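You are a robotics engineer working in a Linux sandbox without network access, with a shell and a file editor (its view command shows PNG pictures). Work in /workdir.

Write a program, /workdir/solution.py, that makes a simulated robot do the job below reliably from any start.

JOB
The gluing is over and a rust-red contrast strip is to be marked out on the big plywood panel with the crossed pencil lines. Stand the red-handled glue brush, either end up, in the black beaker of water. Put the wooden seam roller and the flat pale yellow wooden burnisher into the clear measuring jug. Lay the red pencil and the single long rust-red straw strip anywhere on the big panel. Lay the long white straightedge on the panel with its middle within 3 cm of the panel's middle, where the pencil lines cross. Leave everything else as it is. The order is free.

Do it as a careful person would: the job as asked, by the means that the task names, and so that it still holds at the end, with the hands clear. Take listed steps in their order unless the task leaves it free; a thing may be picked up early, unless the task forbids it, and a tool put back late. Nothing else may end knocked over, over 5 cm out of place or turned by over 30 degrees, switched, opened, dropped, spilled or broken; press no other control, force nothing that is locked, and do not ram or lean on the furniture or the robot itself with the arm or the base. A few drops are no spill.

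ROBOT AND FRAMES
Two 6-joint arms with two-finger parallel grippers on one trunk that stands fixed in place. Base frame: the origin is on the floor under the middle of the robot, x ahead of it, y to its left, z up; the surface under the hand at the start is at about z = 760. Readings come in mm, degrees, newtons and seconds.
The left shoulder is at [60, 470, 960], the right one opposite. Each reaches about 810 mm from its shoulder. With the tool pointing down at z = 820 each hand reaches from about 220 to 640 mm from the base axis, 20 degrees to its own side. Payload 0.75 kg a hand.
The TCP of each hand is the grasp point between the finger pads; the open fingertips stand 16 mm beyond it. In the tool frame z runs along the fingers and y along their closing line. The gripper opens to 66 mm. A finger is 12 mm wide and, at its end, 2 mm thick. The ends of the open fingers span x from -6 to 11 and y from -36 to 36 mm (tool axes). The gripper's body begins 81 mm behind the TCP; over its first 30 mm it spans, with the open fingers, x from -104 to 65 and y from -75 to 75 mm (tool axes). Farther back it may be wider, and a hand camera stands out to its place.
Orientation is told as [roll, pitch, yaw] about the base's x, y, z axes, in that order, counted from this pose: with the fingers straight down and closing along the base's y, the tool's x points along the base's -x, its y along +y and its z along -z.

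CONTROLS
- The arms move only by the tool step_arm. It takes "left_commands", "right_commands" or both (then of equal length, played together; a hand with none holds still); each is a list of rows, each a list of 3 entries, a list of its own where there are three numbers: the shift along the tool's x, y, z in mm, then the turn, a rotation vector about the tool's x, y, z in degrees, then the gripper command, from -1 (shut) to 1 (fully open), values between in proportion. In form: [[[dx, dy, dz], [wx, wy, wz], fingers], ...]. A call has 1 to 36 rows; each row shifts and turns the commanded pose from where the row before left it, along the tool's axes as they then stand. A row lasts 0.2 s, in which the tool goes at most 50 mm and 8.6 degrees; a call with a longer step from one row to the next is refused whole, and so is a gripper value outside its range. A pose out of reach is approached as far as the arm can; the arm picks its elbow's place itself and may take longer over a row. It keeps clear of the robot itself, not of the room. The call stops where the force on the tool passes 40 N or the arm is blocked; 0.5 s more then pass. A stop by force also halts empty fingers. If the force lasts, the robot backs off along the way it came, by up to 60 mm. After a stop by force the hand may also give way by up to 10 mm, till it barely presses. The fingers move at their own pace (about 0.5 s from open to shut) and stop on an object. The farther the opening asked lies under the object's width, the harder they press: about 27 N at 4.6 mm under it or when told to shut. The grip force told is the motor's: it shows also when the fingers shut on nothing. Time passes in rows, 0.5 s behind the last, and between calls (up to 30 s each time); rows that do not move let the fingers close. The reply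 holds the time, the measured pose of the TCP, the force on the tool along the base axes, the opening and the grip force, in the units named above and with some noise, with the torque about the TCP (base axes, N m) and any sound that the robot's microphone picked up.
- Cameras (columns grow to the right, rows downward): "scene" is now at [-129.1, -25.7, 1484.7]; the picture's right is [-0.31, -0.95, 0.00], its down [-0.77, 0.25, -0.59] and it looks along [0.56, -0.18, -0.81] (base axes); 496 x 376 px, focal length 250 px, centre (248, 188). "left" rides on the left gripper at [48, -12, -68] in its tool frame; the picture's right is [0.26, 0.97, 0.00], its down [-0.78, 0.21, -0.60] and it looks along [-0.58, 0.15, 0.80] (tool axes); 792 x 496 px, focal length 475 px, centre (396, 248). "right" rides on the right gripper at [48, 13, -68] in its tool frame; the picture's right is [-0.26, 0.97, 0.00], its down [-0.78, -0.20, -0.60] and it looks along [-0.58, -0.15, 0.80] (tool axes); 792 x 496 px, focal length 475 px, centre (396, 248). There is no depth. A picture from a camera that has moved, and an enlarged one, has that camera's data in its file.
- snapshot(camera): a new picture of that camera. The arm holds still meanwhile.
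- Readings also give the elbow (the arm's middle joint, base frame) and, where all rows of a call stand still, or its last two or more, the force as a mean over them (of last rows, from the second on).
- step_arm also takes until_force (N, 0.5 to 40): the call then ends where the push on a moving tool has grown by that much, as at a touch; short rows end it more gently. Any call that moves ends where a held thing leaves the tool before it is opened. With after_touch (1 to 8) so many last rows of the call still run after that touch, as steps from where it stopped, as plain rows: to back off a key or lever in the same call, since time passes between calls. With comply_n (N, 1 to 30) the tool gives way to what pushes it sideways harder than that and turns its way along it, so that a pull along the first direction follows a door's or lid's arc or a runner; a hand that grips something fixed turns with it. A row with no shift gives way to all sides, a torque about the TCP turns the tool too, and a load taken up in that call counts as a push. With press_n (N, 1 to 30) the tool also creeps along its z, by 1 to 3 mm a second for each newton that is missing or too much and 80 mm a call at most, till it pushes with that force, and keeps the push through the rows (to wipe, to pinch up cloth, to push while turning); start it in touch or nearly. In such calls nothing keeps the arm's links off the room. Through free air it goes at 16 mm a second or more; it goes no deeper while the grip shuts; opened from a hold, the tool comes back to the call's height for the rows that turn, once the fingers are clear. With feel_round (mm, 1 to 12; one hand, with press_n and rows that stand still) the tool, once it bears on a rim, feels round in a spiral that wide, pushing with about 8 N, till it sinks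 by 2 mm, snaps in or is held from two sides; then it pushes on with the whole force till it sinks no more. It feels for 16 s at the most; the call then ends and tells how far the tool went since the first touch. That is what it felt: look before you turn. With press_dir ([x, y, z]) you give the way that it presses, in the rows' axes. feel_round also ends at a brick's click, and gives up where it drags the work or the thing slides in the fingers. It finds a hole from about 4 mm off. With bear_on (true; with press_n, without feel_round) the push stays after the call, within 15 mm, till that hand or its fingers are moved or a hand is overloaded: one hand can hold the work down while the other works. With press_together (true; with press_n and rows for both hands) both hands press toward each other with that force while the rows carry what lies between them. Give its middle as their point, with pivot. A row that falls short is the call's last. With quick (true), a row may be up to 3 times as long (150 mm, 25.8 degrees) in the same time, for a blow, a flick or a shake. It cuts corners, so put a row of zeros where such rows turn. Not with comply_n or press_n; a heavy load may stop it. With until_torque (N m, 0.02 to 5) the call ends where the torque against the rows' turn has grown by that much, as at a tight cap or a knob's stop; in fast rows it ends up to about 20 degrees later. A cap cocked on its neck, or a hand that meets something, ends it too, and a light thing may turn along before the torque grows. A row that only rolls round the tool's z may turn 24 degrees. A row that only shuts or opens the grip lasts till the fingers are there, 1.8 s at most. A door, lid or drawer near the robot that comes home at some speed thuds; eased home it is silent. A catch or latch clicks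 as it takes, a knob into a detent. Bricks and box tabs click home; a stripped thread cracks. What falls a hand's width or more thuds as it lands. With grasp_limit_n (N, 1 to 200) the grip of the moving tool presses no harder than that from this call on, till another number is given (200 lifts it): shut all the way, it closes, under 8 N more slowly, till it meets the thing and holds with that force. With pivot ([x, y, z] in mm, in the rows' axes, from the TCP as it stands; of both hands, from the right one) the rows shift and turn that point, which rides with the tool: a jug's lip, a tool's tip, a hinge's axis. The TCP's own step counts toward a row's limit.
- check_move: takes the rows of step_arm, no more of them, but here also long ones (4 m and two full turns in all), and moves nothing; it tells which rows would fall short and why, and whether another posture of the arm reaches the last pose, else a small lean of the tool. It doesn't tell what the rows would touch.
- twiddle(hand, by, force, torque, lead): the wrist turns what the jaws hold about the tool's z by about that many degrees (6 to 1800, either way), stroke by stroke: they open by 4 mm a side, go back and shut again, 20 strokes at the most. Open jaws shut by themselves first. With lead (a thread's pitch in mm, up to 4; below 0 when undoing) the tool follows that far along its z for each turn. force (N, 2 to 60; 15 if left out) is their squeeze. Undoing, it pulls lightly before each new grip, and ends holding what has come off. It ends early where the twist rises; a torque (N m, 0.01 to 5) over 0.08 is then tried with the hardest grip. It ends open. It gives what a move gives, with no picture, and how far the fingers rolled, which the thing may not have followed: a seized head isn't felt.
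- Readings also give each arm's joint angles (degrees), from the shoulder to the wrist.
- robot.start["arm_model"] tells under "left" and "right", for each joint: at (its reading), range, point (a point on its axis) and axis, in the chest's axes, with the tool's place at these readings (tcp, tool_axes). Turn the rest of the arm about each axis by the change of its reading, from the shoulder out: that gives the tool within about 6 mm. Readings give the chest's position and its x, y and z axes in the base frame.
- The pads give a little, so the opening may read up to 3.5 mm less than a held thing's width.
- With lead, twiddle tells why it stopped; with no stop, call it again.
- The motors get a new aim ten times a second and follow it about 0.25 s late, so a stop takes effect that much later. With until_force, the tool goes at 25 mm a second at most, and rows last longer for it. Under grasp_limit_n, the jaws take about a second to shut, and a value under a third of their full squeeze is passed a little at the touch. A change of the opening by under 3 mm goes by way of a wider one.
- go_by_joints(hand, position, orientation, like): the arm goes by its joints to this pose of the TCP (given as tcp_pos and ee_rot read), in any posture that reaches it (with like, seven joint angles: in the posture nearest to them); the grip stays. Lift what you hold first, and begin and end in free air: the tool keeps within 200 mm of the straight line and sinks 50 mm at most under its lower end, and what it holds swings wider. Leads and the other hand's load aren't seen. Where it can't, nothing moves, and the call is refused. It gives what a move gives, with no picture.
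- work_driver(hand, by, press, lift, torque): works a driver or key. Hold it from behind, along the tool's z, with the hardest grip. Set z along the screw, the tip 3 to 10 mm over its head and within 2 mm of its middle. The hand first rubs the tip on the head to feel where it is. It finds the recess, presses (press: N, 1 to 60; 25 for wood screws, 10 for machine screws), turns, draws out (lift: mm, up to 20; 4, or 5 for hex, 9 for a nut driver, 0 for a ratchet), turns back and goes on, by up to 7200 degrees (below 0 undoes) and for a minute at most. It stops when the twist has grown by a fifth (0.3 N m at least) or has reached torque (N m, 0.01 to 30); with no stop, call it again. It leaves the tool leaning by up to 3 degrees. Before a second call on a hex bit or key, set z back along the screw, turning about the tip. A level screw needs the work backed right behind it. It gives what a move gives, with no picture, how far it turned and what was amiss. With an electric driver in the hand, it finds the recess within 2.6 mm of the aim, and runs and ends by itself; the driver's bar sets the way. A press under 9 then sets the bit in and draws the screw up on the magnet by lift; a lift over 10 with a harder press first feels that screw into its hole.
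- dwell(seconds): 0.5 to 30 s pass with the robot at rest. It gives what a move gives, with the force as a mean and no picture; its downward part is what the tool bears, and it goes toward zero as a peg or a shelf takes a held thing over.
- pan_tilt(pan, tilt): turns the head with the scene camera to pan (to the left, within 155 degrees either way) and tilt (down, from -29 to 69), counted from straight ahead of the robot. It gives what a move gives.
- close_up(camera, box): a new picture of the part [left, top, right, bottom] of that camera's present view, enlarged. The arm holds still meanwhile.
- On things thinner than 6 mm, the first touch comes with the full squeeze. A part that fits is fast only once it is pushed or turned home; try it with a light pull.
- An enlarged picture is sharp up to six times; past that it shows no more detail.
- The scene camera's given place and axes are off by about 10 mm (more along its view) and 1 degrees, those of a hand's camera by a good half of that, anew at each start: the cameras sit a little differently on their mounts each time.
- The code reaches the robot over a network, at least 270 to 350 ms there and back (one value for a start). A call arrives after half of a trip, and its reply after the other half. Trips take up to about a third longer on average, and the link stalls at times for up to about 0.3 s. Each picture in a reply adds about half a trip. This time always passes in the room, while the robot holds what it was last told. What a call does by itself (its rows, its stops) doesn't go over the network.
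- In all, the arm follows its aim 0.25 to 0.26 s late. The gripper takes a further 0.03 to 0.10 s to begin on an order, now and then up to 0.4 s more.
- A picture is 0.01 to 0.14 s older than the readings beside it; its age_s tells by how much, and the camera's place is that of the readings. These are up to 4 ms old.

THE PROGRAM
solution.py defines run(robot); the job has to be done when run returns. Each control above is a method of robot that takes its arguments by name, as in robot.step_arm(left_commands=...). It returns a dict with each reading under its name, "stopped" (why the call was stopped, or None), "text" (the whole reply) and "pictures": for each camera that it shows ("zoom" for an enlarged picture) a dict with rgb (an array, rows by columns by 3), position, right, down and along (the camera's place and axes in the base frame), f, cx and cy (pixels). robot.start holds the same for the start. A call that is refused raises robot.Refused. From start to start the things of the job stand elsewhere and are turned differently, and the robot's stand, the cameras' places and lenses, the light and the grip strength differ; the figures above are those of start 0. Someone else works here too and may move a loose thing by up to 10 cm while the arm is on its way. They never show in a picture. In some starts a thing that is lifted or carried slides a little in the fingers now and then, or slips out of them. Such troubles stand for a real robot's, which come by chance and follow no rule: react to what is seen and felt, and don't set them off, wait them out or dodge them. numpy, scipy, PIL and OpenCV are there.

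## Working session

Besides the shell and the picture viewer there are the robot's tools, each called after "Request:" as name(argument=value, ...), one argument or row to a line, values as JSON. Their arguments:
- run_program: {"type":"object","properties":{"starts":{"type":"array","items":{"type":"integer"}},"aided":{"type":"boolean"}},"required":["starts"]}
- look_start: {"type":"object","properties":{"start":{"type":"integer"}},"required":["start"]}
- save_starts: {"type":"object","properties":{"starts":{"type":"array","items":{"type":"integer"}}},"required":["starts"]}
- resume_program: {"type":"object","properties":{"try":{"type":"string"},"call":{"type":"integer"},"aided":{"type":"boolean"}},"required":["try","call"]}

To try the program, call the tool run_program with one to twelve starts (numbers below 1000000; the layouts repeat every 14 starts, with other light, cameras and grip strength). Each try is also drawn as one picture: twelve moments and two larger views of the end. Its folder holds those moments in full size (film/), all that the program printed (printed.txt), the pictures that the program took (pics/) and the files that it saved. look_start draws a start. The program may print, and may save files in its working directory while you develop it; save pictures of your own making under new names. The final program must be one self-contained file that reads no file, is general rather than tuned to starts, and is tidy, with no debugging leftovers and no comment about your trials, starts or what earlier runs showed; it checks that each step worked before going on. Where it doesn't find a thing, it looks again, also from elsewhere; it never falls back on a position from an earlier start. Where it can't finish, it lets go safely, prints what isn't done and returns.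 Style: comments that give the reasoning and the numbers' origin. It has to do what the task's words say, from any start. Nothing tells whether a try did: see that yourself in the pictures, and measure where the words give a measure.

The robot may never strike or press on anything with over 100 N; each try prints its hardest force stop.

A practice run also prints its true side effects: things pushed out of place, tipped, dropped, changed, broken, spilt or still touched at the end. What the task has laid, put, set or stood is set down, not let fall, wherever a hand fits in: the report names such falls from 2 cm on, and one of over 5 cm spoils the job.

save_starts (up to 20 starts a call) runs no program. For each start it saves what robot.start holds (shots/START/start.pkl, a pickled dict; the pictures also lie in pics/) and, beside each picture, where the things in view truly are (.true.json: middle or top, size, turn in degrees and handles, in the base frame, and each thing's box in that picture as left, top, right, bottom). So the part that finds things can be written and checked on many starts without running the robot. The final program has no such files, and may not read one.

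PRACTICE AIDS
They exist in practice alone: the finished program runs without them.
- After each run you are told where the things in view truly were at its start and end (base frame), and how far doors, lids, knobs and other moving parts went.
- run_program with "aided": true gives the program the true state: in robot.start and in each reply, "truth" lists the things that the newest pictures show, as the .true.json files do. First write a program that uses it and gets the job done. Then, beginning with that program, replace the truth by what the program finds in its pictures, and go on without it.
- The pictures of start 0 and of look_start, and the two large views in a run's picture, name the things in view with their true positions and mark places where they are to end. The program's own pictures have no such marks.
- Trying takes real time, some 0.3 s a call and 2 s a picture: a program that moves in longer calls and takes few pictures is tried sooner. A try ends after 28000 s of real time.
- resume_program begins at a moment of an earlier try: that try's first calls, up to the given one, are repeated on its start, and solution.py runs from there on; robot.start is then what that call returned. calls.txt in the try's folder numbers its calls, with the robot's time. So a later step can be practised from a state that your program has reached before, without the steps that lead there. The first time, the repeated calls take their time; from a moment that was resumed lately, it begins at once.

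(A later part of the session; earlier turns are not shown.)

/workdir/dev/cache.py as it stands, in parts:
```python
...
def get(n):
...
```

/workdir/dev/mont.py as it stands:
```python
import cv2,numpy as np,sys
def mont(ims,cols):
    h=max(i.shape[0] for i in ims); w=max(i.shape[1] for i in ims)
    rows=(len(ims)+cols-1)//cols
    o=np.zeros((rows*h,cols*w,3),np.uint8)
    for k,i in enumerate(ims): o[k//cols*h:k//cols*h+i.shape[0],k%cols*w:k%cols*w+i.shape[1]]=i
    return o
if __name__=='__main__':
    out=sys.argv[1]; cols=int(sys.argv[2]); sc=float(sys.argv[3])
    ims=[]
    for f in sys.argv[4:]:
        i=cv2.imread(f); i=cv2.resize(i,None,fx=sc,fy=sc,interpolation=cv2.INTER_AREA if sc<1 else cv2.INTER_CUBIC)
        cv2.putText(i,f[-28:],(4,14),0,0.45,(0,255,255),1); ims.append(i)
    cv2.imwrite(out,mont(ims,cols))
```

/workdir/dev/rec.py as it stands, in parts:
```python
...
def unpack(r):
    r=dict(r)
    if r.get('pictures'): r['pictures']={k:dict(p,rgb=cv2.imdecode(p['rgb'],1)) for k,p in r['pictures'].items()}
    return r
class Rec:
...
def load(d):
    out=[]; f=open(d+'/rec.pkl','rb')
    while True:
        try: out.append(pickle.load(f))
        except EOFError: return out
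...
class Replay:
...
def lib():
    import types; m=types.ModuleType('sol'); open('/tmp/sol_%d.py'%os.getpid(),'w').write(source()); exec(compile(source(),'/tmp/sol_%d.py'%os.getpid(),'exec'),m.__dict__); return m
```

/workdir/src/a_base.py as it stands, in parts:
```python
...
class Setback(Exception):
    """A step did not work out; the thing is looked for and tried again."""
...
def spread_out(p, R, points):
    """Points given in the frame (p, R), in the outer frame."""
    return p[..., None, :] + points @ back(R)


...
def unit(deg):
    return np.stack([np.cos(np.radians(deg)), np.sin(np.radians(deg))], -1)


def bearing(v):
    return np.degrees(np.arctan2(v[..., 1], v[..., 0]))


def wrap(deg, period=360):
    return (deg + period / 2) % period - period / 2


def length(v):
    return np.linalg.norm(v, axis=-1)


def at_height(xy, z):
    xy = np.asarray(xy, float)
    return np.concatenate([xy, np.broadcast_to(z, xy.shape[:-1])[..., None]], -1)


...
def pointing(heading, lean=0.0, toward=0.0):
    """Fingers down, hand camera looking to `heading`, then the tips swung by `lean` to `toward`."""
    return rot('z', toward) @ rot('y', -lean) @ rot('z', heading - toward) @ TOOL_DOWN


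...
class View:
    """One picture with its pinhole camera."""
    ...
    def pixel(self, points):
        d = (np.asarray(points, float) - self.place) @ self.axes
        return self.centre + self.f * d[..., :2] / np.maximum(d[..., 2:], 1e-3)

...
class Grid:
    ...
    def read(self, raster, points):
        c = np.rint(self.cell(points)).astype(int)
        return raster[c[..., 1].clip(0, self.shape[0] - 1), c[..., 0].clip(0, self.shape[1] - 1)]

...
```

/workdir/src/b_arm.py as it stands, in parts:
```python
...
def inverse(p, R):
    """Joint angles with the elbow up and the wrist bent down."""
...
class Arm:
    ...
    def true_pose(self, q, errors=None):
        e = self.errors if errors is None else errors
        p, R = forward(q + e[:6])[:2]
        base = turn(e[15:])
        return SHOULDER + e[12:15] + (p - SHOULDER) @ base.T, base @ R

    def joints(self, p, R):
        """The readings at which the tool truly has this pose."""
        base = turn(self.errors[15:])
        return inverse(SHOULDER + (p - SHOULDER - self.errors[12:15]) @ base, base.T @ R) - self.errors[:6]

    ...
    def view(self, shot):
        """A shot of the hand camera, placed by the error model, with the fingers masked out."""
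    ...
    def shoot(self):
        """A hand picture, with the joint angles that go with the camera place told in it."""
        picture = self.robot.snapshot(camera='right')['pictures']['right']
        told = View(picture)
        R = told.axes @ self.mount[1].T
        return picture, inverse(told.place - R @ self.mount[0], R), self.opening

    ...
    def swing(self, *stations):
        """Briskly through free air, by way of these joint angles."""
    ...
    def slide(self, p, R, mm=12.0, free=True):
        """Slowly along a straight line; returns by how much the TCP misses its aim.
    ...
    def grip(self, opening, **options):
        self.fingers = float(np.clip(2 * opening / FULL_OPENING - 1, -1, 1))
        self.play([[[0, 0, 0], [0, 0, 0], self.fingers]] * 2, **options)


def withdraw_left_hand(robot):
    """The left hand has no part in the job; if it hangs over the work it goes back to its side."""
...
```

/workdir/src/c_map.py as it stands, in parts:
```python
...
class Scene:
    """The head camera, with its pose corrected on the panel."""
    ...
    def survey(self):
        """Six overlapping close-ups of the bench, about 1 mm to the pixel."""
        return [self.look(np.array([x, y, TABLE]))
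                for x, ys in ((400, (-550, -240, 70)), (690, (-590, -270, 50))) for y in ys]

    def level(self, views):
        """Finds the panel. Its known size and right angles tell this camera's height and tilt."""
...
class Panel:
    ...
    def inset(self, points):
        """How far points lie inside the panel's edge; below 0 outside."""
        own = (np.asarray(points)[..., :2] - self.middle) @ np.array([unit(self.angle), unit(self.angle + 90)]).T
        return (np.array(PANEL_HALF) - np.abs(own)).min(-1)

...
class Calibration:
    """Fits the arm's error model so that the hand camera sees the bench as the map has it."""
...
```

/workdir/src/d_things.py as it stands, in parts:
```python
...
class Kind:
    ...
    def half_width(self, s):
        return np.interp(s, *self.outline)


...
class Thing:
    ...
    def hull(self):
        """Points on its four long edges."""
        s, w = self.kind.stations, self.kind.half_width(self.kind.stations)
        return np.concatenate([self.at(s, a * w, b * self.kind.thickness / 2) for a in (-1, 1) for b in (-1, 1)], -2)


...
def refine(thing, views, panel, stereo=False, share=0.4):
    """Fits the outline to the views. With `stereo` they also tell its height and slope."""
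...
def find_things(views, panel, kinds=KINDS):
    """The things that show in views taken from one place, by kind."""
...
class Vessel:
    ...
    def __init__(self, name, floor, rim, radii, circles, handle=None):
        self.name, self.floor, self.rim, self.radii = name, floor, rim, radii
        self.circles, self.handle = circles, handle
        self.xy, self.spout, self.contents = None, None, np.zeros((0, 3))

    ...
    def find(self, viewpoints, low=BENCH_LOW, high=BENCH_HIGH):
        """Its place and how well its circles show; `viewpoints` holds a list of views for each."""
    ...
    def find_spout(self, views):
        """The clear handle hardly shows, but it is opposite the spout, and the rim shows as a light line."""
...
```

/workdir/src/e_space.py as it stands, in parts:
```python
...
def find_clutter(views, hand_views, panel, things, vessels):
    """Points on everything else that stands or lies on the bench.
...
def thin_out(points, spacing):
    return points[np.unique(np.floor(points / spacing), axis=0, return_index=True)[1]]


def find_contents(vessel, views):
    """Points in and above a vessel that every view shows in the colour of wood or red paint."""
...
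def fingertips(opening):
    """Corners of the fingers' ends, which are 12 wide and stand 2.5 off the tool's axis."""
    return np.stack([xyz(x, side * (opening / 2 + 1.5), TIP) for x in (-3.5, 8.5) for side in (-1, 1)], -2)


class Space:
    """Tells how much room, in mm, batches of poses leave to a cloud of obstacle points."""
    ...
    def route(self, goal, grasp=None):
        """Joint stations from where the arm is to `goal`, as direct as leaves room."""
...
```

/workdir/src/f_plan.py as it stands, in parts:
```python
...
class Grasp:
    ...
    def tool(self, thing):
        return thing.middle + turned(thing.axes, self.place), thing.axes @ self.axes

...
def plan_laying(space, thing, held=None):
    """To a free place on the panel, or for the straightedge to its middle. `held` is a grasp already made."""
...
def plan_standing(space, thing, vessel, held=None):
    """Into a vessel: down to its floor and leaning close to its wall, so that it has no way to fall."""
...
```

```bash
cd /workdir; cat > src/g_job.py <<'E'

# ---------------------------------------------------------------- the job

VESSEL_FOR = {BURNISHER: JUG, ROLLER: JUG, BRUSH: BEAKER}
ORDER = [BURNISHER, ROLLER, BRUSH, STRAIGHTEDGE, PENCIL, STRAW]


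class Job:
    def __init__(self, robot):
        self.arm = arm = Arm(robot)
        withdraw_left_hand(robot)
        arm.swing(arm.joints(*PARKED))
        self.scene = Scene(robot)
        views = self.scene.survey()
        self.panel = self.scene.level(views)
        calibration = Calibration(arm, [self.scene.view(view.picture) for view in views])
        calibration.run()
        self.hand_views = [arm.view(shot) for shot in calibration.shots]
        self.stood = set()
        self.things, self.clutter, self.held = {}, None, None

    def space(self, without=None):
        points = [self.clutter] + [part for vessel in (JUG, BEAKER) for part in (vessel.points(), vessel.contents)]
        points += [thin_out(thing.hull(), 5) for kind, thing in self.things.items() if kind is not without]
        return Space(self.arm, self.panel, np.concatenate(points))

    def travel(self, p, R, without=None):
        self.arm.swing(*self.space(without).route(self.arm.joints(p, R), self.held))

    def look(self):
        if self.clutter is None:
            self.arm.swing(self.arm.joints(*PARKED))
        else:
            self.travel(*PARKED)
        views = self.scene.survey()
        self.things = find_things(views, self.panel, [kind for kind in KINDS if kind not in self.stood])
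        for vessel in (JUG, BEAKER):
            vessel.xy, score = vessel.find([views])
        if JUG.spout is None:
            JUG.spout = JUG.find_spout(views + self.hand_views)
        self.clutter = find_clutter(views, self.hand_views, self.panel, self.things.values(), (JUG, BEAKER))

    def is_done(self, kind):
        if kind in VESSEL_FOR or kind not in self.things:
            return kind in self.stood
        thing = self.things[kind]
        if kind is STRAIGHTEDGE:
            return length(thing.middle[:2] - self.panel.middle) < 20
        return self.panel.inset(thing.hull()).min() > 0

    def plan(self, thing, held=None):
        space = self.space(thing.kind)
        if thing.kind in VESSEL_FOR:
            return plan_standing(space, thing, VESSEL_FOR[thing.kind], held)
        return plan_laying(space, thing, held)

    def pick(self, plan):
        arm, grasp, kind = self.arm, plan.grasp, plan.thing.kind
        p, R = grasp.tool(plan.thing)
        arm.grip(grasp.opening)
        self.travel(p + HOVER * UP, R)
        arm.slide(p + (HOVER - 10) * UP, R)
        seen = refine(plan.thing, [arm.view(arm.shoot())], self.panel, share=0.1)
        shift = (grasp.tool(seen)[0] - p) @ plan.thing.axes
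        note('seen', kind, seen.score, shift, wrap(seen.yaw - plan.thing.yaw))
        p = p + shift[1].clip(-4, 4) * plan.thing.axes[:, 1]
        for height in (14, 6):
            miss = arm.slide(p + height * UP, R)
            note('miss', height, miss)
        if kind is STRAW:
            for depth in (5, 9, 13):
                miss = arm.slide(p - depth * UP, R, free=False)
                note('press', depth, miss)
                if miss[2] > 4:
                    break
        else:
            note('miss', 0, arm.slide(p, R, free=False))
        arm.shoot()
        arm.grip(0)
        note('grip', arm.opening, grasp.width)
        self.held = grasp
        arm.slide(p + HOVER * UP, R)
        note('lifted', arm.opening)
        if abs(arm.opening - grasp.width + 2) > 5:
            raise Setback('the fingers did not close on the %s' % kind.name)
        arm.shoot()
        self.scene.look(grasp.load(*arm.pose).middle, 170)

    def let_go(self):
        arm = self.arm
        arm.grip(self.held.width + 2 * LET_GO)
        self.held = None

    def lay(self, plan):
        arm, kind = self.arm, plan.thing.kind
        p, R = plan.grasp.tool(plan.goal)
        self.travel(p + HOVER * UP, R, kind)
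        arm.shoot()
        self.scene.look(plan.grasp.load(*arm.pose).middle, 170)
        for height in (25, 10):
            note('miss', height, arm.slide(p + height * UP, R))
        note('miss', 0, arm.slide(p - UP, R, free=False))
        self.let_go()
        self.things[kind] = plan.goal
        arm.slide(p + HOVER * UP, R, free=False)

    def stand(self, plan):
        arm, kind, vessel = self.arm, plan.thing.kind, VESSEL_FOR[plan.thing.kind]
        p, R = plan.grasp.tool(plan.goal)
        rise = max(vessel.rim, vessel.contents[:, 2].max(initial=0)) + 15 - plan.goal.hull()[:, 2].min()
        self.travel(p + (rise + 8) * UP, R, kind)
        note('miss', rise, arm.slide(p + rise * UP, R))
        arm.shoot()
        self.scene.look(plan.grasp.load(*arm.pose).middle - 50 * UP, 200)
        for height in (0.6 * rise, 0.3 * rise, 12):
            note('miss', height, arm.slide(p + height * UP, R))
        note('miss', 0, arm.slide(p, R, free=False))
        arm.shoot()
        self.scene.look(at_height(vessel.xy, vessel.rim - 30), 170)
        self.let_go()
        del self.things[kind]
        self.stood.add(kind)
        arm.slide(p - 35 * R[:, 2], R, mm=8, free=False)
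        arm.slide(p - 35 * R[:, 2] + 60 * UP, R, free=False)
        above = self.look_into(vessel)
        self.travel(*PARKED)
        vessel.contents = find_contents(vessel, [above, self.scene.look(at_height(vessel.xy, vessel.rim - 30), 170)])
        note('contents', len(vessel.contents))

    def look_into(self, vessel):
        arm = self.arm
        away = bearing(vessel.xy - SHOULDER[:2])
        R = pointing(away, 10, away)
        camera = at_height(vessel.xy - 65 * unit(away), TABLE + 350)
        self.travel(camera - R @ arm.mount[0], R)
        return arm.view(arm.shoot())


def note(*a):
    pass


def run(robot):
    job = Job(robot)
    for _ in range(9):
        job.look()
        left = [kind for kind in ORDER if not job.is_done(kind)]
        if not left:
            return
        best = None
        for kind in left:
            if kind in job.things:
                plan = job.plan(job.things[kind])
                note('plan', kind, plan.room, plan.x)
                if best is None or plan.room > best.room:
                    best = plan
                if plan.room > 6:
                    break
        if best is None or best.room < LEAST:
            break
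        job.pick(best)
        (job.stand if best.thing.kind in VESSEL_FOR else job.lay)(best)
E
cat > solution.py <<'E'
import sys; sys.path.insert(0,'/workdir/dev')
import rec
def run(robot): rec.devrun(robot)
E
cat >> dev/rec.py <<'E'
def fmt(a):
    if hasattr(a,'name'): return a.name.split()[-1][:8]
    if isinstance(a,(np.ndarray,list,tuple)): return '['+' '.join(fmt(v) for v in a)+']'
    if isinstance(a,(float,np.floating)): return ('%.2f' if abs(a)<1 else '%.1f' if abs(a)<20 else '%.0f')%a
    return str(a)
def devrun(robot):
    S=lib(); r=Rec(robot); f=open('notes.txt','w')
    def note(*a): f.write('%d '%r.n+' '.join(fmt(v) for v in a)+'\n'); f.flush()
    S.note=note; S.run(r)
E
sed -i "s/^    import types; m=types.ModuleType('sol');/    import types,sys; m=sys.modules['sol']=types.ModuleType('sol');/" dev/rec.py; python -c "
import sys; sys.path.insert(0,'dev'); import rec; rec.lib()"
```

```text
(no output)
```

Request:
run_program(
  starts=[44],
  aided=true,
)

```text
start 44: the program crashed; ended at 94 s after 49 calls; force stops 0; side effects: none; picture: runs/008_start44/film.png
truly, at the start (base frame, mm): red glue brush middle [523.0, -297.0, 773.0], turned 0.0 degrees; black mixing beaker middle [400.0, -370.0, 803.0], turned 90.0 degrees; wooden seam roller middle [591.0, -194.0, 782.0], turned 90.0 degrees; measuring jug middle [405.0, 40.0, 832.0], turned -180.0 degrees; boxwood burnisher middle [433.0, -238.0, 774.0], turned 180.0 degrees; pencil middle [498.0, -513.0, 764.0], turned -177.0 degrees; pencilled plywood panel middle [599.0, -201.0, 765.0], turned 135.0 degrees; rust stock straw middle [500.0, -530.0, 760.0], its own corners [[640.0, -528.0, 760.0], [360.0, -522.0, 760.0], [360.0, -531.0, 760.0], [640.0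, -537.0, 760.0]], 100% lying open; white straightedge middle [482.0, -147.0, 773.0], turned 90.0 degrees; press hand wheel middle [491.0, 535.0, 1016.0], turned to 0.0 degrees (shut 0.0, open 2088.0); press platen middle [485.0, 535.0, 858.0], slid to 0.0 (shut 0.0, open 58.0); mint nozzle cap middle [400.0, 250.0, 919.0], turned 90.0 degrees; white glue bottle middle [400.0, 250.0, 833.0], turned 90.0 degrees; trimmed straw wedge middle [454.0, -267.0, 769.0], its own corners [[528.0, -257.0, 769.0], [379.0, -272.0, 769.0], [380.0, -280.0, 769.0], [528.0, -258.0, 769.0]], 100% lying open; seam roller wheel middle [525.0, -200.0, 784.0], turned to -2.9 degrees (shut 0.0, open 360.0); veneer slip middle [640.0, -410.0, 760.0], turned 145.0 degrees
truly, at the end (base frame, mm): red glue brush middle [523.0, -297.0, 773.0], turned 0.0 degrees; black mixing beaker middle [400.0, -370.0, 803.0], turned 90.0 degrees; wooden seam roller middle [579.0, -196.0, 782.0], turned 87.0 degrees; measuring jug middle [405.0, 40.0, 832.0], turned -180.0 degrees; boxwood burnisher middle [433.0, -238.0, 774.0], turned 180.0 degrees; pencil middle [498.0, -513.0, 764.0], turned -177.0 degrees; pencilled plywood panel middle [599.0, -201.0, 765.0], turned 135.0 degrees; rust stock straw middle [500.0, -530.0, 760.0], its own corners [[640.0, -528.0, 760.0], [360.0, -522.0, 760.0], [360.0, -531.0, 760.0], [640.0, -537.0, 760.0]], 100% lying open; white straightedge middle [482.0, -147.0, 773.0], turned 90.0 degrees; seam roller wheel middle [512.0, -198.0, 784.0], turned to -33.3 degrees (shut 0.0, open 360.0); press hand wheel middle [491.0, 535.0, 1016.0], turned to 0.0 degrees (shut 0.0, open 2088.0); veneer glue spreader middle [686.0, -378.0, 762.0], turned 82.0 degrees; veneer slip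 middle [640.0, -410.0, 760.0], turned 145.0 degrees; masking tape roll middle [556.0, 40.0, 814.0], turned -70.0 degrees; masking tape roll middle [556.0, 39.0, 778.0], turned 160.0 degrees; press platen middle [485.0, 535.0, 858.0], slid to 0.0 (shut 0.0, open 58.0)
truly, parts that move: press hand wheel turns from 0 (shut) to 2088 (open) degrees: 0 at the start, 0 to 0 on the way, 0 at the end; press platen slides from 0 (shut) to 58 (open) mm: 0 at the start, 0 to 0 on the way, 0 at the end; seam roller wheel turns from 0 (shut) to 360 (open) degrees: -2.9 at the start, -33.3 to -2.9 on the way, -33.3 at the end
Traceback (most recent call last):
  File "solution.py", line 3, in run
    def run(robot): rec.devrun(robot)
                    ~~~~~~~~~~^^^^^^^
  File "/workdir/dev/rec.py", line 44, in devrun
    S.note=note; S.run(r)
                 ~~~~~^^^
  File "/tmp/sol_2778.py", line 1384, in run
    job.pick(best)
    ~~~~~~~~^^^^^^
  File "/tmp/sol_2778.py", line 1308, in pick
    raise Setback('the fingers did not close on the %s' % kind.name)
sol.Setback: the fingers did not close on the seam roller
```

```bash
cd /workdir/runs/008_start44; ls . pics | tr '\n' ' '; cat notes.txt; tail -14 calls.txt | cut -c1-200; python ../../dev/mont.py ../../view/a.png 2 1 $(ls pics/*right.png | tail -2)
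```

```text
.: calls.txt film film.png notes.txt pics printed.txt rec.pkl solution.py  pics: 000_left.json 000_left.png 000_right.json 000_right.png 000_scene.json 000_scene.png 004_scene.json 004_scene.png 005_zoom.json 005_zoom.png 006_zoom.json 006_zoom.png 007_zoom.json 007_zoom.png 008_zoom.json 008_zoom.png 009_zoom.json 009_zoom.png 010_zoom.json 010_zoom.png 013_right.json 013_right.png 015_right.json 015_right.png 018_right.json 018_right.png 020_right.json 020_right.png 023_right.json 023_right.png 025_right.json 025_right.png 028_right.json 028_right.png 031_right.json 031_right.png 033_right.json 033_right.png 036_right.json 036_right.png 038_right.json 038_right.png 041_zoom.json 041_zoom.png 042_zoom.json 042_zoom.png 043_zoom.json 043_zoom.png 044_zoom.json 044_zoom.png 045_zoom.json 045_zoom.png 046_zoom.json 046_zoom.png 052_right.json 052_right.png 057_right.json 057_right.png 39 plan burnishe 5.6 [50 32 -0.83 -0.37 19.2 24 -0.02 -3.9 0.57 0.01]
39 plan roller 7.4 [11.8 40 0.57 -0.49 16.1 32 -6.1 -2.2 -3.4 15.7]
43 seen roller 0.67 [2.9 -0.11 0.00] 0.42
44 miss 14 [-0.27 1.2 -0.41]
45 miss 6 [-0.81 0.26 -0.07]
46 miss 0 [-0.43 0.20 -0.87]
48 grip 18.7 19.7
49 lifted 0.20
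36 62.4 s close_up
37 62.8 s close_up
38 63.3 s close_up
39 63.8 s close_up
40 78.2 s step_arm
41 83.1 s step_arm
42 84.5 s step_arm
43 84.9 s snapshot
44 86.7 s step_arm
45 88.1 s step_arm
46 89.6 s step_arm
47 89.9 s snapshot
48 91.5 s step_arm
49 93.5 s step_arm
```

View /workdir/view/a.png

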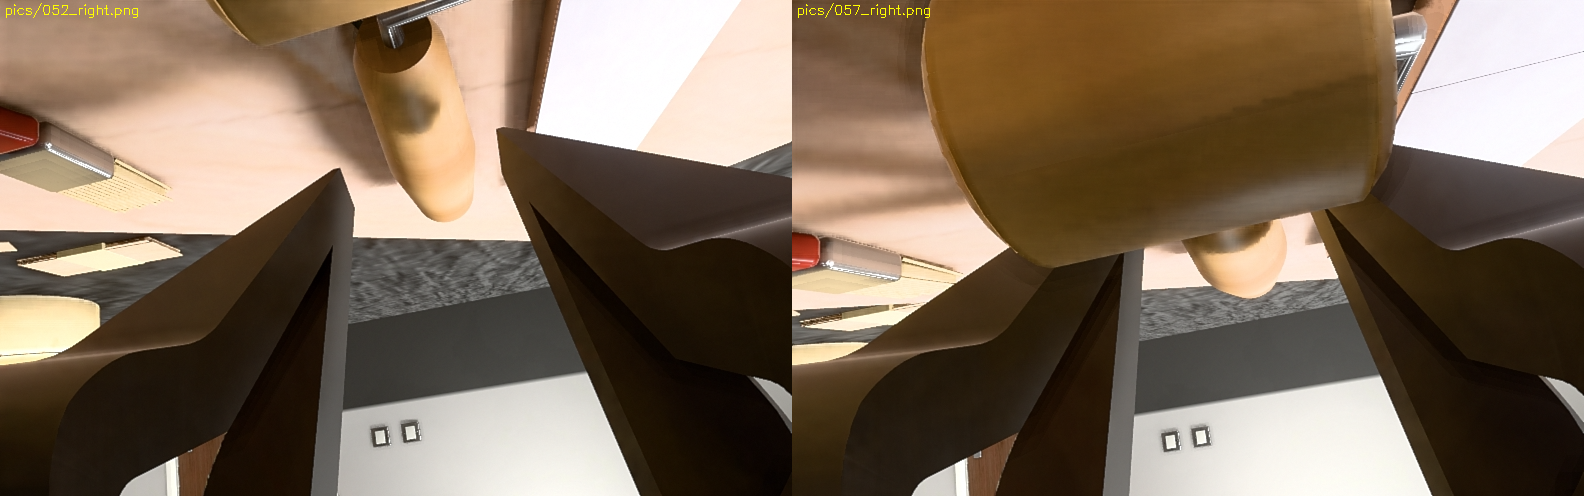

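```bash
cd /workdir; cat > dev/calls.py <<'E'
import sys; sys.path.insert(0,'/workdir/dev')
import rec
L=rec.load(sys.argv[1])
for i in map(int,sys.argv[2:]):
    n,k,r=L[i]; print('---',i,n,{a:(len(b) if a.endswith('commands') else b) for a,b in k.items()}); print('\n'.join(l for l in r['text'].split('\n') if not l.startswith(('left','chest','head','truth','right_elbow','right_joint')))[:700])
E
python dev/calls.py runs/008_start44 1 48 49; ls runs/008_start44/film; python - <<'E'
import sys; sys.path.insert(0,'/workdir/dev')
import rec
L=rec.load('runs/008_start44')
for i in (43,47,48,49): print(i,[t for t in L[i][2].get('truth',[]) if 'roller' in t['name']])
print(L[47][2].keys())
E
```

```text
--- 1 go_by_joints {'hand': 'right', 'position': [397.3, -409.1, 1092.2], 'orientation': [-0.10000000000000028, 0.49999999999999434, 0.09999999999999823], 'like': [10.2, -2.6, 0.0, 87.0, 0.0, 96.2, 10.1]}
time: 1.3
right_tcp_pos: [397.1, -409.2, 1092.1]
right_ee_rot: [-0.1, 0.5, 0.1]
right_ft_force: [-0.7, 0.1, 3.6]
right_wrist_torque: [0.01, -0.02, 0.0]
right_opening: 66.1
right_finger_force: 0.1
--- 48 step_arm {'right_commands': 2}
time: 91.5
right_tcp_pos: [564.0, -202.3, 787.2]
right_ee_rot: [1.6, -39.6, -1.7]
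right_ft_force: [-12.0, -7.1, 5.3]
right_mean force: [-11.51, -8.35, 6.05]
right_wrist_torque: [0.21, -0.11, 0.21]
right_opening: 18.7
right_finger_force: 28.0
right joints allow a turn about the tool's z of: [80.0, -260.0]
--- 49 step_arm {'right_commands': 6}
time: 93.5
right_tcp_pos: [563.8, -203.4, 828.2]
right_ee_rot: [1.1, -39.2, -1.4]
right_ft_force: [6.4, 4.8, -8.7]
right_mean force: [3.57, 2.87, -9.48]
right_wrist_torque: [0.37, -0.07, 0.23]
right_opening: 0.2
right_finger_force: 21.8
right joints allow a turn about the tool's z of: [100.0, -250.0]
00_0s.png
01_5s.png
02_11s.png
03_19s.png
04_25s.png
05_30s.png
06_47s.png
07_61s.png
08_78s.png
09_85s.png
10_90s.png
11_94s.png
43 [{'name': 'wooden seam roller', 'centre': [591.0, -194.0, 782.0], 'size': [38.0, 137.0, 26.0], 'yaw': 90.0, 'tilt': 1, 'foot_top_z': [768.0, 796.0]}, {'name': 'seam roller wheel', 'centre': [525.0, -200.0, 784.0], 'moves': 'turns', 'axis': [0.0, 1.0, 0.0], 'pivot': [525.0, -200.0, 784.0], 'now': -2.9, 'shut_open': [0.0, 360.0]}]
47 [{'name': 'wooden seam roller', 'centre': [591.0, -194.0, 782.0], 'size': [38.0, 137.0, 26.0], 'yaw': 90.0, 'tilt': 1, 'foot_top_z': [768.0, 796.0]}, {'name': 'seam roller wheel', 'centre': [525.0, -200.0, 784.0], 'moves': 'turns', 'axis': [0.0, 1.0, 0.0], 'pivot': [525.0, -200.0, 784.0], 'now': -2.9, 'shut_open': [0.0, 360.0]}]
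48 [{'name': 'wooden seam roller', 'centre': [591.0, -194.0, 782.0], 'size': [38.0, 137.0, 26.0], 'yaw': 90.0, 'tilt': 1, 'foot_top_z': [768.0, 796.0]}, {'name': 'seam roller wheel', 'centre': [525.0, -200.0, 784.0], 'moves': 'turns', 'axis': [0.0, 1.0, 0.0], 'pivot': [525.0, -200.0, 784.0], 'now': -3.0, 'shut_open': [0.0, 360.0]}]
49 [{'name': 'wooden seam roller', 'centre': [579.0, -196.0, 782.0], 'size': [38.0, 137.0, 26.0], 'yaw': 87.0, 'tilt': 1, 'foot_top_z': [768.0, 796.0]}, {'name': 'seam roller wheel', 'centre': [512.0, -198.0, 784.0], 'moves': 'turns', 'axis': [0.06, 1.0, 0.0], 'pivot': [512.0, -198.0, 784.0], 'now': -33.3, 'shut_open': [0.0, 360.0]}]
dict_keys(['stopped', 'text', 'taken', 'truth', 'pictures'])
```

View /workdir/runs/008_start44/film.png

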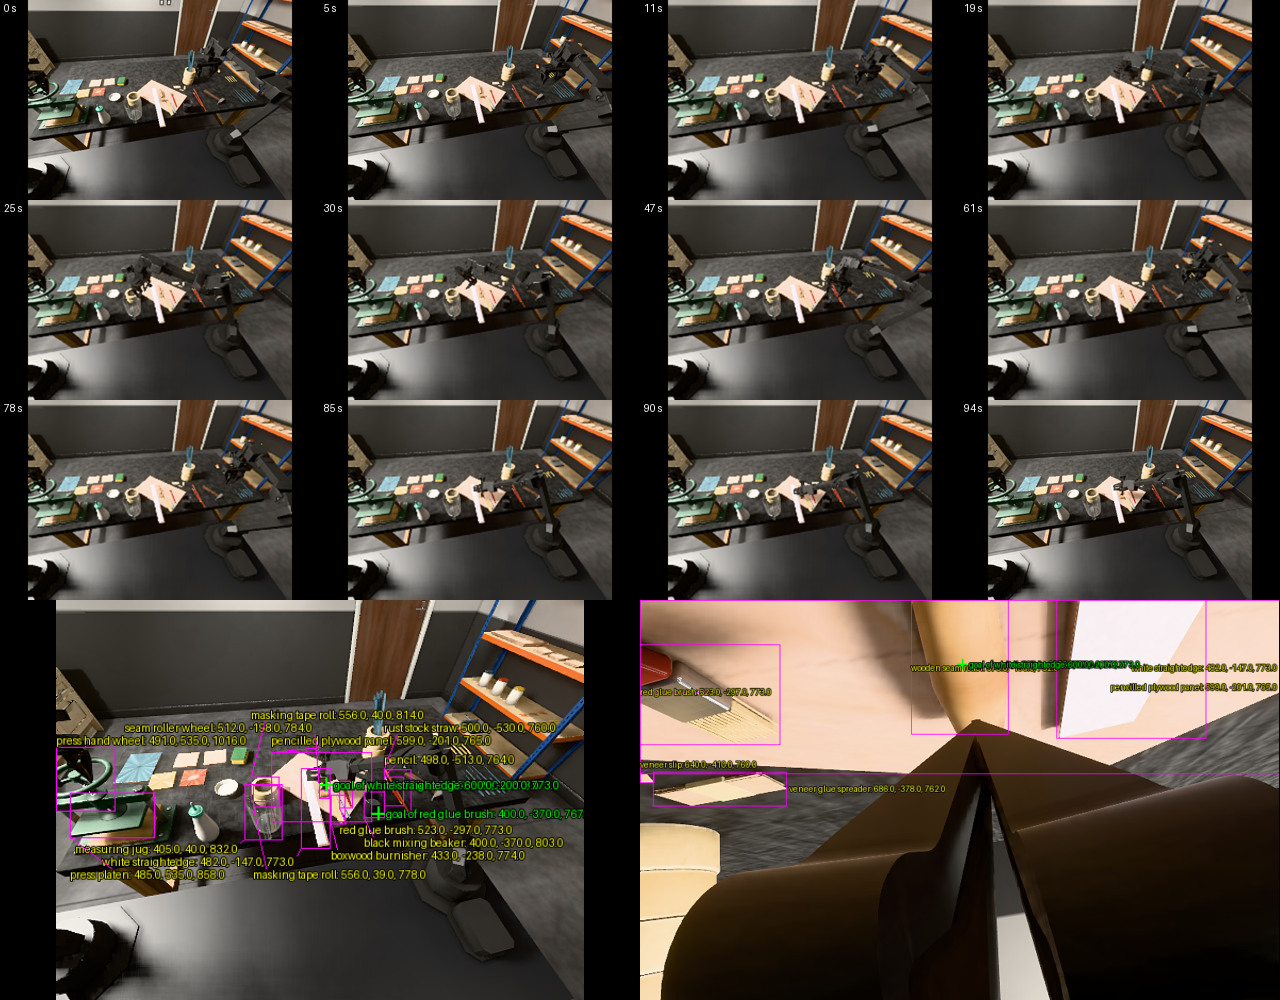

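```bash
cd /workdir; cat > dev/rp.py <<'E'
"""replay a run with the current source up to the end of the record (or call n); returns job"""
import sys,os; sys.path.insert(0,'/workdir/dev')
import rec,numpy as np,cv2,pickle
from mont import mont
from vis import show
S=rec.lib(); np.set_printoptions(precision=1,suppress=True,linewidth=170)
def base(d):
    """job after calibration, cached"""
    f=d+'/job.pkl'; r=rec.Replay(d)
    if os.path.exists(f):
        job,n=pickle.load(open(f,'rb')); r.n=n
    else:
        job=S.Job(r); job.arm.robot=job.scene.robot=None; pickle.dump((job,r.n),open(f,'wb'))
    job.arm.robot=job.scene.robot=r
    return job,r
def shot(job,r,i):
    """hand view of call i"""
    pic=rec.unpack(r.log[i][2])['pictures']['right']; told=S.View(pic); arm=job.arm
    R=told.axes@arm.mount[1].T; q=S.inverse(told.place-R@arm.mount[0],R)
    op=next(r.log[j][2]['right_opening'] for j in range(i,-1,-1) if 'right_opening' in r.log[j][2])
    v=arm.view((pic,q,op)); v.q=q; v.opening=op; return v
def zoom(job,r,i): return job.scene.view(rec.unpack(r.log[i][2])['pictures']['zoom'])
def draw(v,*sets):
    im=np.ascontiguousarray(v.rgb[...,::-1]); cols=[(0,255,0),(255,0,255),(255,255,0),(0,255,255)]
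    for k,P in enumerate(sets):
        for u in v.pixel(np.reshape(P,(-1,3))).clip(-999,9999): cv2.circle(im,tuple(np.rint(u).astype(int)),2 if im.shape[1]>600 else 1,cols[k%4],-1)
    return im
def truth(r,i,name): return next((t for t in r.log[i][2].get('truth',[]) if name in t['name']),None)
E
cat > dev/q4.py <<'E'
from rp import *
job,r=base('runs/008_start44'); job.look(); t=job.things[S.ROLLER]; print(t.middle,job.panel.middle,job.arm.errors)
ims=[]
for i in (43,47):
    v=shot(job,r,i); p,R=job.arm.true_pose(v.q); tips=S.spread_out(p,R,S.fingertips(v.opening-3)); print(p,tips, (tips-t.middle)@t.axes)
    s=S.ROLLER.stations; w=S.ROLLER.half_width(s)
    ims.append(draw(v,tips,np.r_[t.at(s,w),t.at(s,-w)]))
cv2.imwrite('view/a.png',mont(ims,2))
E
python dev/q4.py
```

```text
[ 589.2 -197.1  782. ] [ 603.6 -196.5] [ 0.1 -0.4 -0.3 -0.8  0.7 -0.5  1.4 -6.4 -3.6 -0.2 -0.3  0.   4.4  5.6  1.2  0.   0.6  0. ]
[ 566.8 -197.3  818.6] [[ 579.6 -213.3  808.6]
 [ 579.7 -181.3  808.4]
 [ 570.3 -213.3  800.9]
 [ 570.4 -181.3  800.8]] [[  9.7  16.2  26.6]
 [  9.5 -15.8  26.4]
 [ 18.9  16.2  18.9]
 [ 18.8 -15.8  18.8]]
[ 567.9 -196.6  789.2] [[ 580.8 -212.6  779.1]
 [ 580.8 -180.6  779.1]
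 [ 571.6 -212.6  771.5]
 [ 571.5 -180.6  771.4]] [[  8.4  15.5  -2.9]
 [  8.5 -16.5  -2.9]
 [ 17.6  15.5 -10.5]
 [ 17.7 -16.5 -10.6]]
```

View /workdir/view/a.png

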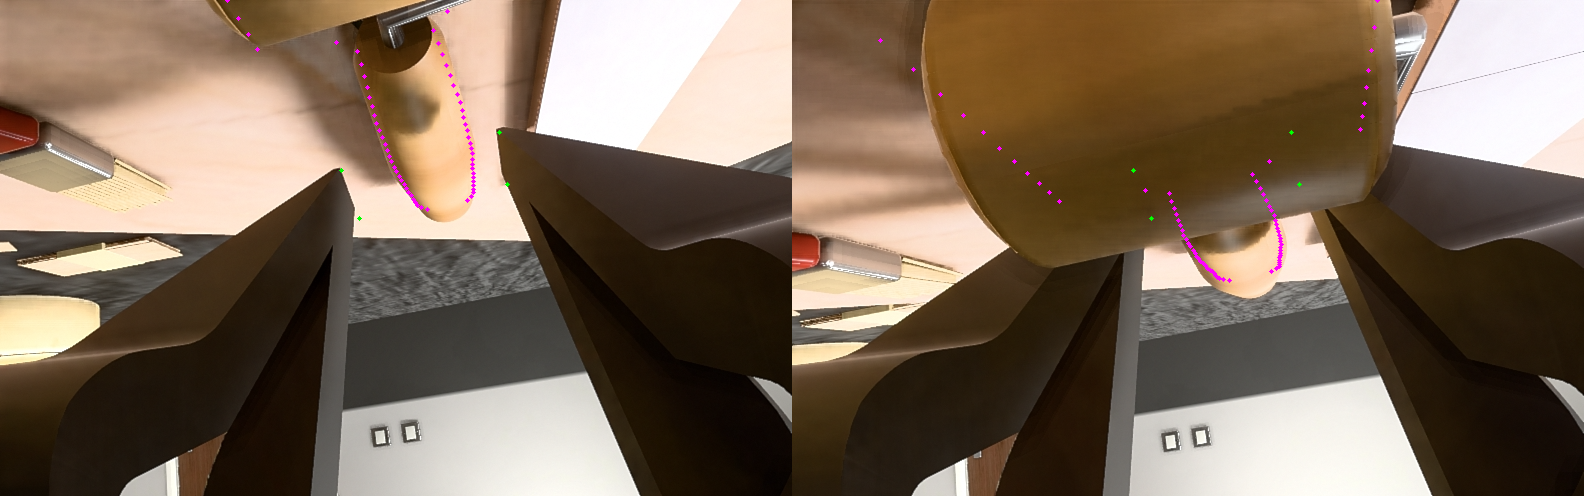

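```bash
cd /workdir; cp solution.py dev/stub.py; cat > solution.py <<'E'
import numpy as np
from scipy.spatial.transform import Rotation
def run(robot):
    r=robot.start
    R=Rotation.from_euler('xyz',r['right_ee_rot'],degrees=True).as_matrix()@np.diag([-1.,1,-1])
    up=R.T@[0,0,1]
    for i in range(10):
        r=robot.step_arm(right_commands=[[(up*5).tolist(),[0,0,0],-1]])
        t=[t for t in r['truth'] if 'roller' in t['name']]
        print(r['right_tcp_pos'],r['right_opening'],r['right_finger_force'],r['stopped'],t[0]['centre'],t[0]['tilt'],t[0]['yaw'],t[1]['centre'])
        if i in(1,3,5,8): robot.snapshot(camera='right')
E
```

```text
(no output)
```

Request:
resume_program(
  try="008_start44",
  call=48,
  aided=true,
)

```text
start 44: the program ran to its end; ended at 104 s after 14 calls; force stops 0; side effects: roller is still touched; picture: runs/009_start44/film.png
truly, at the start (base frame, mm): red glue brush middle [523.0, -297.0, 773.0], turned 0.0 degrees; black mixing beaker middle [400.0, -370.0, 803.0], turned 90.0 degrees; wooden seam roller middle [591.0, -194.0, 782.0], turned 90.0 degrees; measuring jug middle [405.0, 40.0, 832.0], turned -180.0 degrees; boxwood burnisher middle [433.0, -238.0, 774.0], turned 180.0 degrees; pencil middle [498.0, -513.0, 764.0], turned -177.0 degrees; pencilled plywood panel middle [599.0, -201.0, 765.0], turned 135.0 degrees; rust stock straw middle [500.0, -530.0, 760.0], its own corners [[640.0, -528.0, 760.0], [360.0, -522.0, 760.0], [360.0, -531.0, 760.0], [640.0, -537.0, 760.0]], 100% lying open; white straightedge middle [482.0, -147.0, 773.0], turned 90.0 degrees; press hand wheel middle [491.0, 535.0, 1016.0], turned to 0.0 degrees (shut 0.0, open 2088.0); press platen middle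 [485.0, 535.0, 858.0], slid to 0.0 (shut 0.0, open 58.0); mint nozzle cap middle [400.0, 250.0, 919.0], turned 90.0 degrees; white glue bottle middle [400.0, 250.0, 833.0], turned 90.0 degrees; trimmed straw wedge middle [454.0, -267.0, 769.0], its own corners [[528.0, -257.0, 769.0], [379.0, -272.0, 769.0], [380.0, -280.0, 769.0], [528.0, -258.0, 769.0]], 100% lying open; seam roller wheel middle [525.0, -200.0, 784.0], turned to -2.9 degrees (shut 0.0, open 360.0); veneer slip middle [640.0, -410.0, 760.0], turned 145.0 degrees
truly, at the end (base frame, mm): red glue brush middle [523.0, -297.0, 773.0], turned 0.0 degrees; black mixing beaker middle [400.0, -370.0, 803.0], turned 90.0 degrees; wooden seam roller middle [587.0, -198.0, 799.0], turned 90.0 degrees; measuring jug middle [405.0, 40.0, 832.0], turned -180.0 degrees; boxwood burnisher middle [433.0, -238.0, 774.0], turned 180.0 degrees; pencil middle [498.0, -513.0, 764.0], turned -177.0 degrees; pencilled plywood panel middle [599.0, -201.0, 765.0], turned 135.0 degrees; rust stock straw middle [500.0, -530.0, 760.0], its own corners [[640.0, -528.0, 760.0], [360.0, -522.0, 760.0], [360.0, -531.0, 760.0], [640.0, -537.0, 760.0]], 100% lying open; white straightedge middle [482.0, -147.0, 773.0], turned 90.0 degrees; seam roller wheel middle [521.0, -204.0, 809.0], turned to -12.6 degrees (shut 0.0, open 360.0); press hand wheel middle [491.0, 535.0, 1016.0], turned to 0.0 degrees (shut 0.0, open 2088.0); veneer glue spreader middle [686.0, -378.0, 762.0], turned 82.0 degrees; veneer slip middle [640.0, -410.0, 760.0], turned 145.0 degrees; masking tape roll middle [556.0, 40.0, 814.0], turned -70.0 degrees; masking tape roll middle [556.0, 39.0, 778.0], turned 160.0 degrees; press platen middle [485.0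, 535.0, 858.0], slid to 0.0 (shut 0.0, open 58.0)
truly, parts that move: press hand wheel turns from 0 (shut) to 2088 (open) degrees: 0 at the start, 0 to 0 on the way, 0 at the end; press platen slides from 0 (shut) to 58 (open) mm: 0 at the start, 0 to 0 on the way, 0 at the end; seam roller wheel turns from 0 (shut) to 360 (open) degrees: -2.9 at the start, -12.7 to -2.9 on the way, -12.6 at the end
[564.3, -202.3, 787.4] 19.1 27.9 None [591.0, -194.0, 782.0] 1 90.0 [525.0, -200.0, 784.0]
[563.7, -202.5, 787.5] 19.1 27.8 None [590.0, -194.0, 782.0] 1 90.0 [524.0, -201.0, 784.0]
[562.5, -203.3, 787.5] 19.1 28.2 None [589.0, -195.0, 782.0] 1 90.0 [523.0, -202.0, 784.0]
[561.6, -204.4, 787.6] 19.1 27.6 None [588.0, -196.0, 782.0] 2 90.0 [522.0, -203.0, 784.0]
[560.5, -205.4, 788.2] 19.1 28.5 None [587.0, -197.0, 783.0] 2 90.0 [521.0, -204.0, 785.0]
[561.0, -205.3, 793.4] 19.1 28.0 None [588.0, -197.0, 788.0] 2 90.0 [521.0, -204.0, 790.0]
[560.6, -205.8, 797.7] 19.1 28.2 None [587.0, -198.0, 792.0] 2 90.0 [521.0, -204.0, 795.0]
[561.3, -205.5, 803.4] 21.1 0.0 None [587.0, -198.0, 790.0] 9 90.0 [522.0, -204.0, 801.0]
[560.4, -206.0, 806.1] 19.6 27.7 None [586.0, -198.0, 792.0] 9 90.0 [521.0, -205.0, 802.0]
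[561.1, -205.6, 812.5] 19.6 28.3 None [587.0, -198.0, 799.0] 9 90.0 [521.0, -204.0, 809.0]
```

```bash
cd /workdir; cp dev/stub.py solution.py; cat > dev/ed.py <<'E'
def sub(f,a,b,cnt=1):
    s=open('/workdir/src/'+f).read(); assert a in s,(f,a); open('/workdir/src/'+f,'w').write(s.replace(a,b,cnt))
def between(f,a,b,new):
    s=open('/workdir/src/'+f).read(); i=s.index(a); j=s.index(b,i) if b else len(s); open('/workdir/src/'+f,'w').write(s[:i]+new+s[j:])
E
cd dev; python - <<'E'
from ed import *
f='g_job.py'
sub(f,'''        job.pick(best)
        (job.stand if best.thing.kind in VESSEL_FOR else job.lay)(best)
''','''        try:
            job.pick(best)
            (job.stand if best.thing.kind in VESSEL_FOR else job.lay)(best)
        except Setback as setback:
            note('SETBACK', setback)
            job.held = None
''')
sub(f,"if abs(arm.opening - grasp.width + 2) > 5:","if abs(arm.opening - grasp.width + 2) > 5 and kind is not STRAW:")
E
cat > tr.py <<'E'
"""short truth trace of one thing through a run: python tr.py run name first last"""
import sys; sys.path.insert(0,'/workdir/dev')
import rec
L=rec.load(sys.argv[1])
for i in range(int(sys.argv[3]),min(len(L),int(sys.argv[4])+1)):
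    n,k,r=L[i]; t=next((t for t in r.get('truth',[]) if sys.argv[2] in t['name']),None)
    print(i,n[:5],r.get('right_tcp_pos',''),r.get('right_opening',''),r.get('right_finger_force',''),r['stopped'] or '',t and [t.get(a) for a in('centre','yaw','tilt','foot_top_z')])
E
```

```text
(no output)
```

Request:
run_program(
  starts=[46,49],
  aided=true,
)

```text
start 46: the program ran to its end; ended at 500 s after 203 calls; force stops 0; side effects: none; picture: runs/010_start46/film.png
truly, at the start (base frame, mm): red glue brush middle [509.0, -267.0, 773.0], turned -78.0 degrees; black mixing beaker middle [350.0, -320.0, 803.0], turned 90.0 degrees; wooden seam roller middle [541.0, -144.0, 782.0], turned 90.0 degrees; measuring jug middle [355.0, 90.0, 832.0], turned -180.0 degrees; boxwood burnisher middle [366.0, -110.0, 764.0], turned -148.0 degrees; pencil middle [495.0, -417.0, 764.0], turned 172.0 degrees; pencilled plywood panel middle [549.0, -151.0, 765.0], turned 135.0 degrees; rust stock straw middle [450.0, -480.0, 760.0], its own corners [[590.0, -478.0, 760.0], [310.0, -472.0, 760.0], [310.0, -481.0, 760.0], [590.0, -487.0, 760.0]], 100% lying open; white straightedge middle [522.0, -20.0, 773.0], turned 90.0 degrees; mint nozzle cap middle [350.0, 300.0, 919.0], turned 90.0 degrees; masking tape roll middle [506.0, 90.0, 814.0], turned -70.0 degrees; trimmed straw wedge middle [404.0, -217.0, 769.0], its own corners [[478.0, -207.0, 769.0], [329.0, -222.0, 769.0], [330.0, -230.0, 769.0], [478.0, -208.0, 769.0]], 100% lying open; straw sliver middle [504.0, 89.0, 787.0], its own corners [[523.0, 56.0, 760.0], [482.0, 118.0, 817.0], [485.0, 121.0, 817.0], [527.0, 58.0, 760.0]], 100% lying open; masking tape roll middle [506.0, 89.0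, 778.0], turned 160.0 degrees; seam roller wheel middle [475.0, -150.0, 784.0], turned to -2.9 degrees (shut 0.0, open 360.0); white glue bottle middle [350.0, 300.0, 833.0], turned 90.0 degrees
truly, at the end (base frame, mm): red glue brush middle [509.0, -267.0, 773.0], turned -78.0 degrees; black mixing beaker middle [350.0, -320.0, 803.0], turned 90.0 degrees; wooden seam roller middle [541.0, -144.0, 782.0], turned 90.0 degrees; measuring jug middle [355.0, 90.0, 832.0], turned -180.0 degrees; boxwood burnisher middle [366.0, -110.0, 764.0], turned -148.0 degrees; pencilled plywood panel middle [549.0, -151.0, 765.0], turned 135.0 degrees; rust stock straw middle [450.0, -480.0, 760.0], its own corners [[590.0, -478.0, 760.0], [310.0, -472.0, 760.0], [310.0, -481.0, 760.0], [590.0, -487.0, 760.0]], 100% lying open; white straightedge middle [522.0, -20.0, 773.0], turned 90.0 degrees; trimmed straw wedge middle [404.0, -217.0, 769.0], its own corners [[478.0, -207.0, 769.0], [329.0, -222.0, 769.0], [330.0, -230.0, 769.0], [478.0, -208.0, 769.0]], 100% lying open; seam roller wheel middle [475.0, -150.0, 784.0], turned to -2.9 degrees (shut 0.0, open 360.0); mint nozzle cap middle [350.0, 300.0, 919.0], turned 90.0 degrees; masking tape roll middle [506.0, 90.0, 814.0], turned -70.0 degrees; straw sliver middle [504.0, 89.0, 787.0], its own corners [[523.0, 56.0, 760.0], [482.0, 118.0, 817.0], [485.0, 121.0, 817.0], [527.0, 58.0, 760.0]], 100% lying open; masking tape roll middle [506.0, 89.0, 778.0], turned 160.0 degrees; straw sliver middle [525.0, 96.0, 761.0], its own corners [[537.0, 74.0, 760.0], [519.0, 121.0, 760.0], [513.0, 118.0, 760.0], [531.0, 72.0, 760.0]], 100% lying open; white glue bottle middle [350.0, 300.0, 833.0], turned 90.0 degrees
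truly, parts that move: seam roller wheel turns from 0 (shut) to 360 (open) degrees: -2.9 at the start, -2.9 to -2.9 on the way, -2.9 at the end; press hand wheel turns from 0 (shut) to 2088 (open) degrees: 0 at the start, 0 to 0 on the way, 0 at the end

start 49: the program ran to its end; ended at 211 s after 112 calls; force stops 0; side effects: none; picture: runs/010_start49/film.png
truly, at the start (base frame, mm): red glue brush middle [496.0, -388.0, 764.0], turned 162.0 degrees; black mixing beaker middle [350.0, -320.0, 803.0], turned 90.0 degrees; wooden seam roller middle [541.0, -144.0, 782.0], turned 90.0 degrees; measuring jug middle [355.0, 90.0, 832.0], turned 180.0 degrees; boxwood burnisher middle [342.0, -83.0, 769.0], turned 125.0 degrees; pencil middle [400.0, -482.0, 764.0], turned -9.0 degrees; pencilled plywood panel middle [549.0, -151.0, 765.0], turned 135.0 degrees; rust stock straw middle [450.0, -480.0, 760.0], its own corners [[590.0, -478.0, 760.0], [310.0, -474.0, 760.0], [310.0, -483.0, 760.0], [590.0, -487.0, 760.0]], 100% lying open; white straightedge middle [532.0, -11.0, 773.0], turned 90.0 degrees; press hand wheel middle [441.0, 585.0, 1016.0], turned to 0.0 degrees (shut 0.0, open 2088.0); mint nozzle cap middle [350.0, 300.0, 919.0], turned 90.0 degrees; press platen middle [435.0, 585.0, 858.0], slid to 0.0 (shut 0.0, open 58.0); white glue bottle middle [350.0, 300.0, 833.0], turned 90.0 degrees; trimmed straw wedge middle [404.0, -217.0, 769.0], its own corners [[478.0, -207.0, 769.0], [329.0, -222.0, 769.0], [330.0, -231.0, 769.0], [478.0, -208.0, 769.0]], 100% lying open; seam roller wheel middle [475.0, -150.0, 784.0], turned to -2.9 degrees (shut 0.0, open 360.0); veneer slip middle [590.0, -360.0, 760.0], turned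 145.0 degrees
truly, at the end (base frame, mm): red glue brush middle [360.0, -297.0, 843.0], turned -114.0 degrees; black mixing beaker middle [350.0, -320.0, 803.0], turned 90.0 degrees; wooden seam roller middle [541.0, -144.0, 782.0], turned 90.0 degrees; measuring jug middle [355.0, 90.0, 832.0], turned 180.0 degrees; boxwood burnisher middle [401.0, 98.0, 834.0], turned 170.0 degrees; pencil middle [400.0, -482.0, 764.0], turned -9.0 degrees; pencilled plywood panel middle [549.0, -151.0, 765.0], turned 135.0 degrees; rust stock straw middle [450.0, -480.0, 760.0], its own corners [[590.0, -478.0, 760.0], [310.0, -474.0, 760.0], [310.0, -483.0, 760.0], [590.0, -487.0, 760.0]], 100% lying open; white straightedge middle [532.0, -11.0, 773.0], turned 90.0 degrees; press hand wheel middle [441.0, 585.0, 1016.0], turned to 0.0 degrees (shut 0.0, open 2088.0); mint nozzle cap middle [350.0, 300.0, 919.0], turned 90.0 degrees; press platen middle [435.0, 585.0, 858.0], slid to 0.0 (shut 0.0, open 58.0); white glue bottle middle [350.0, 300.0, 833.0], turned 90.0 degrees; small hammer middle [454.0, -605.0, 771.0], turned 28.0 degrees; white glue dish middle [570.0, 250.0, 774.0], turned 90.0 degrees; golden straw coaster middle [675.0, 530.0, 765.0], turned 92.0 degrees
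truly, parts that move: press hand wheel turns from 0 (shut) to 2088 (open) degrees: 0 at the start, 0 to 0 on the way, 0 at the end; press platen slides from 0 (shut) to 58 (open) mm: 0 at the start, 0 to 0 on the way, 0 at the end; seam roller wheel turns from 0 (shut) to 360 (open) degrees: -2.9 at the start, -2.9 to -2.8 on the way, -2.8 at the end
```

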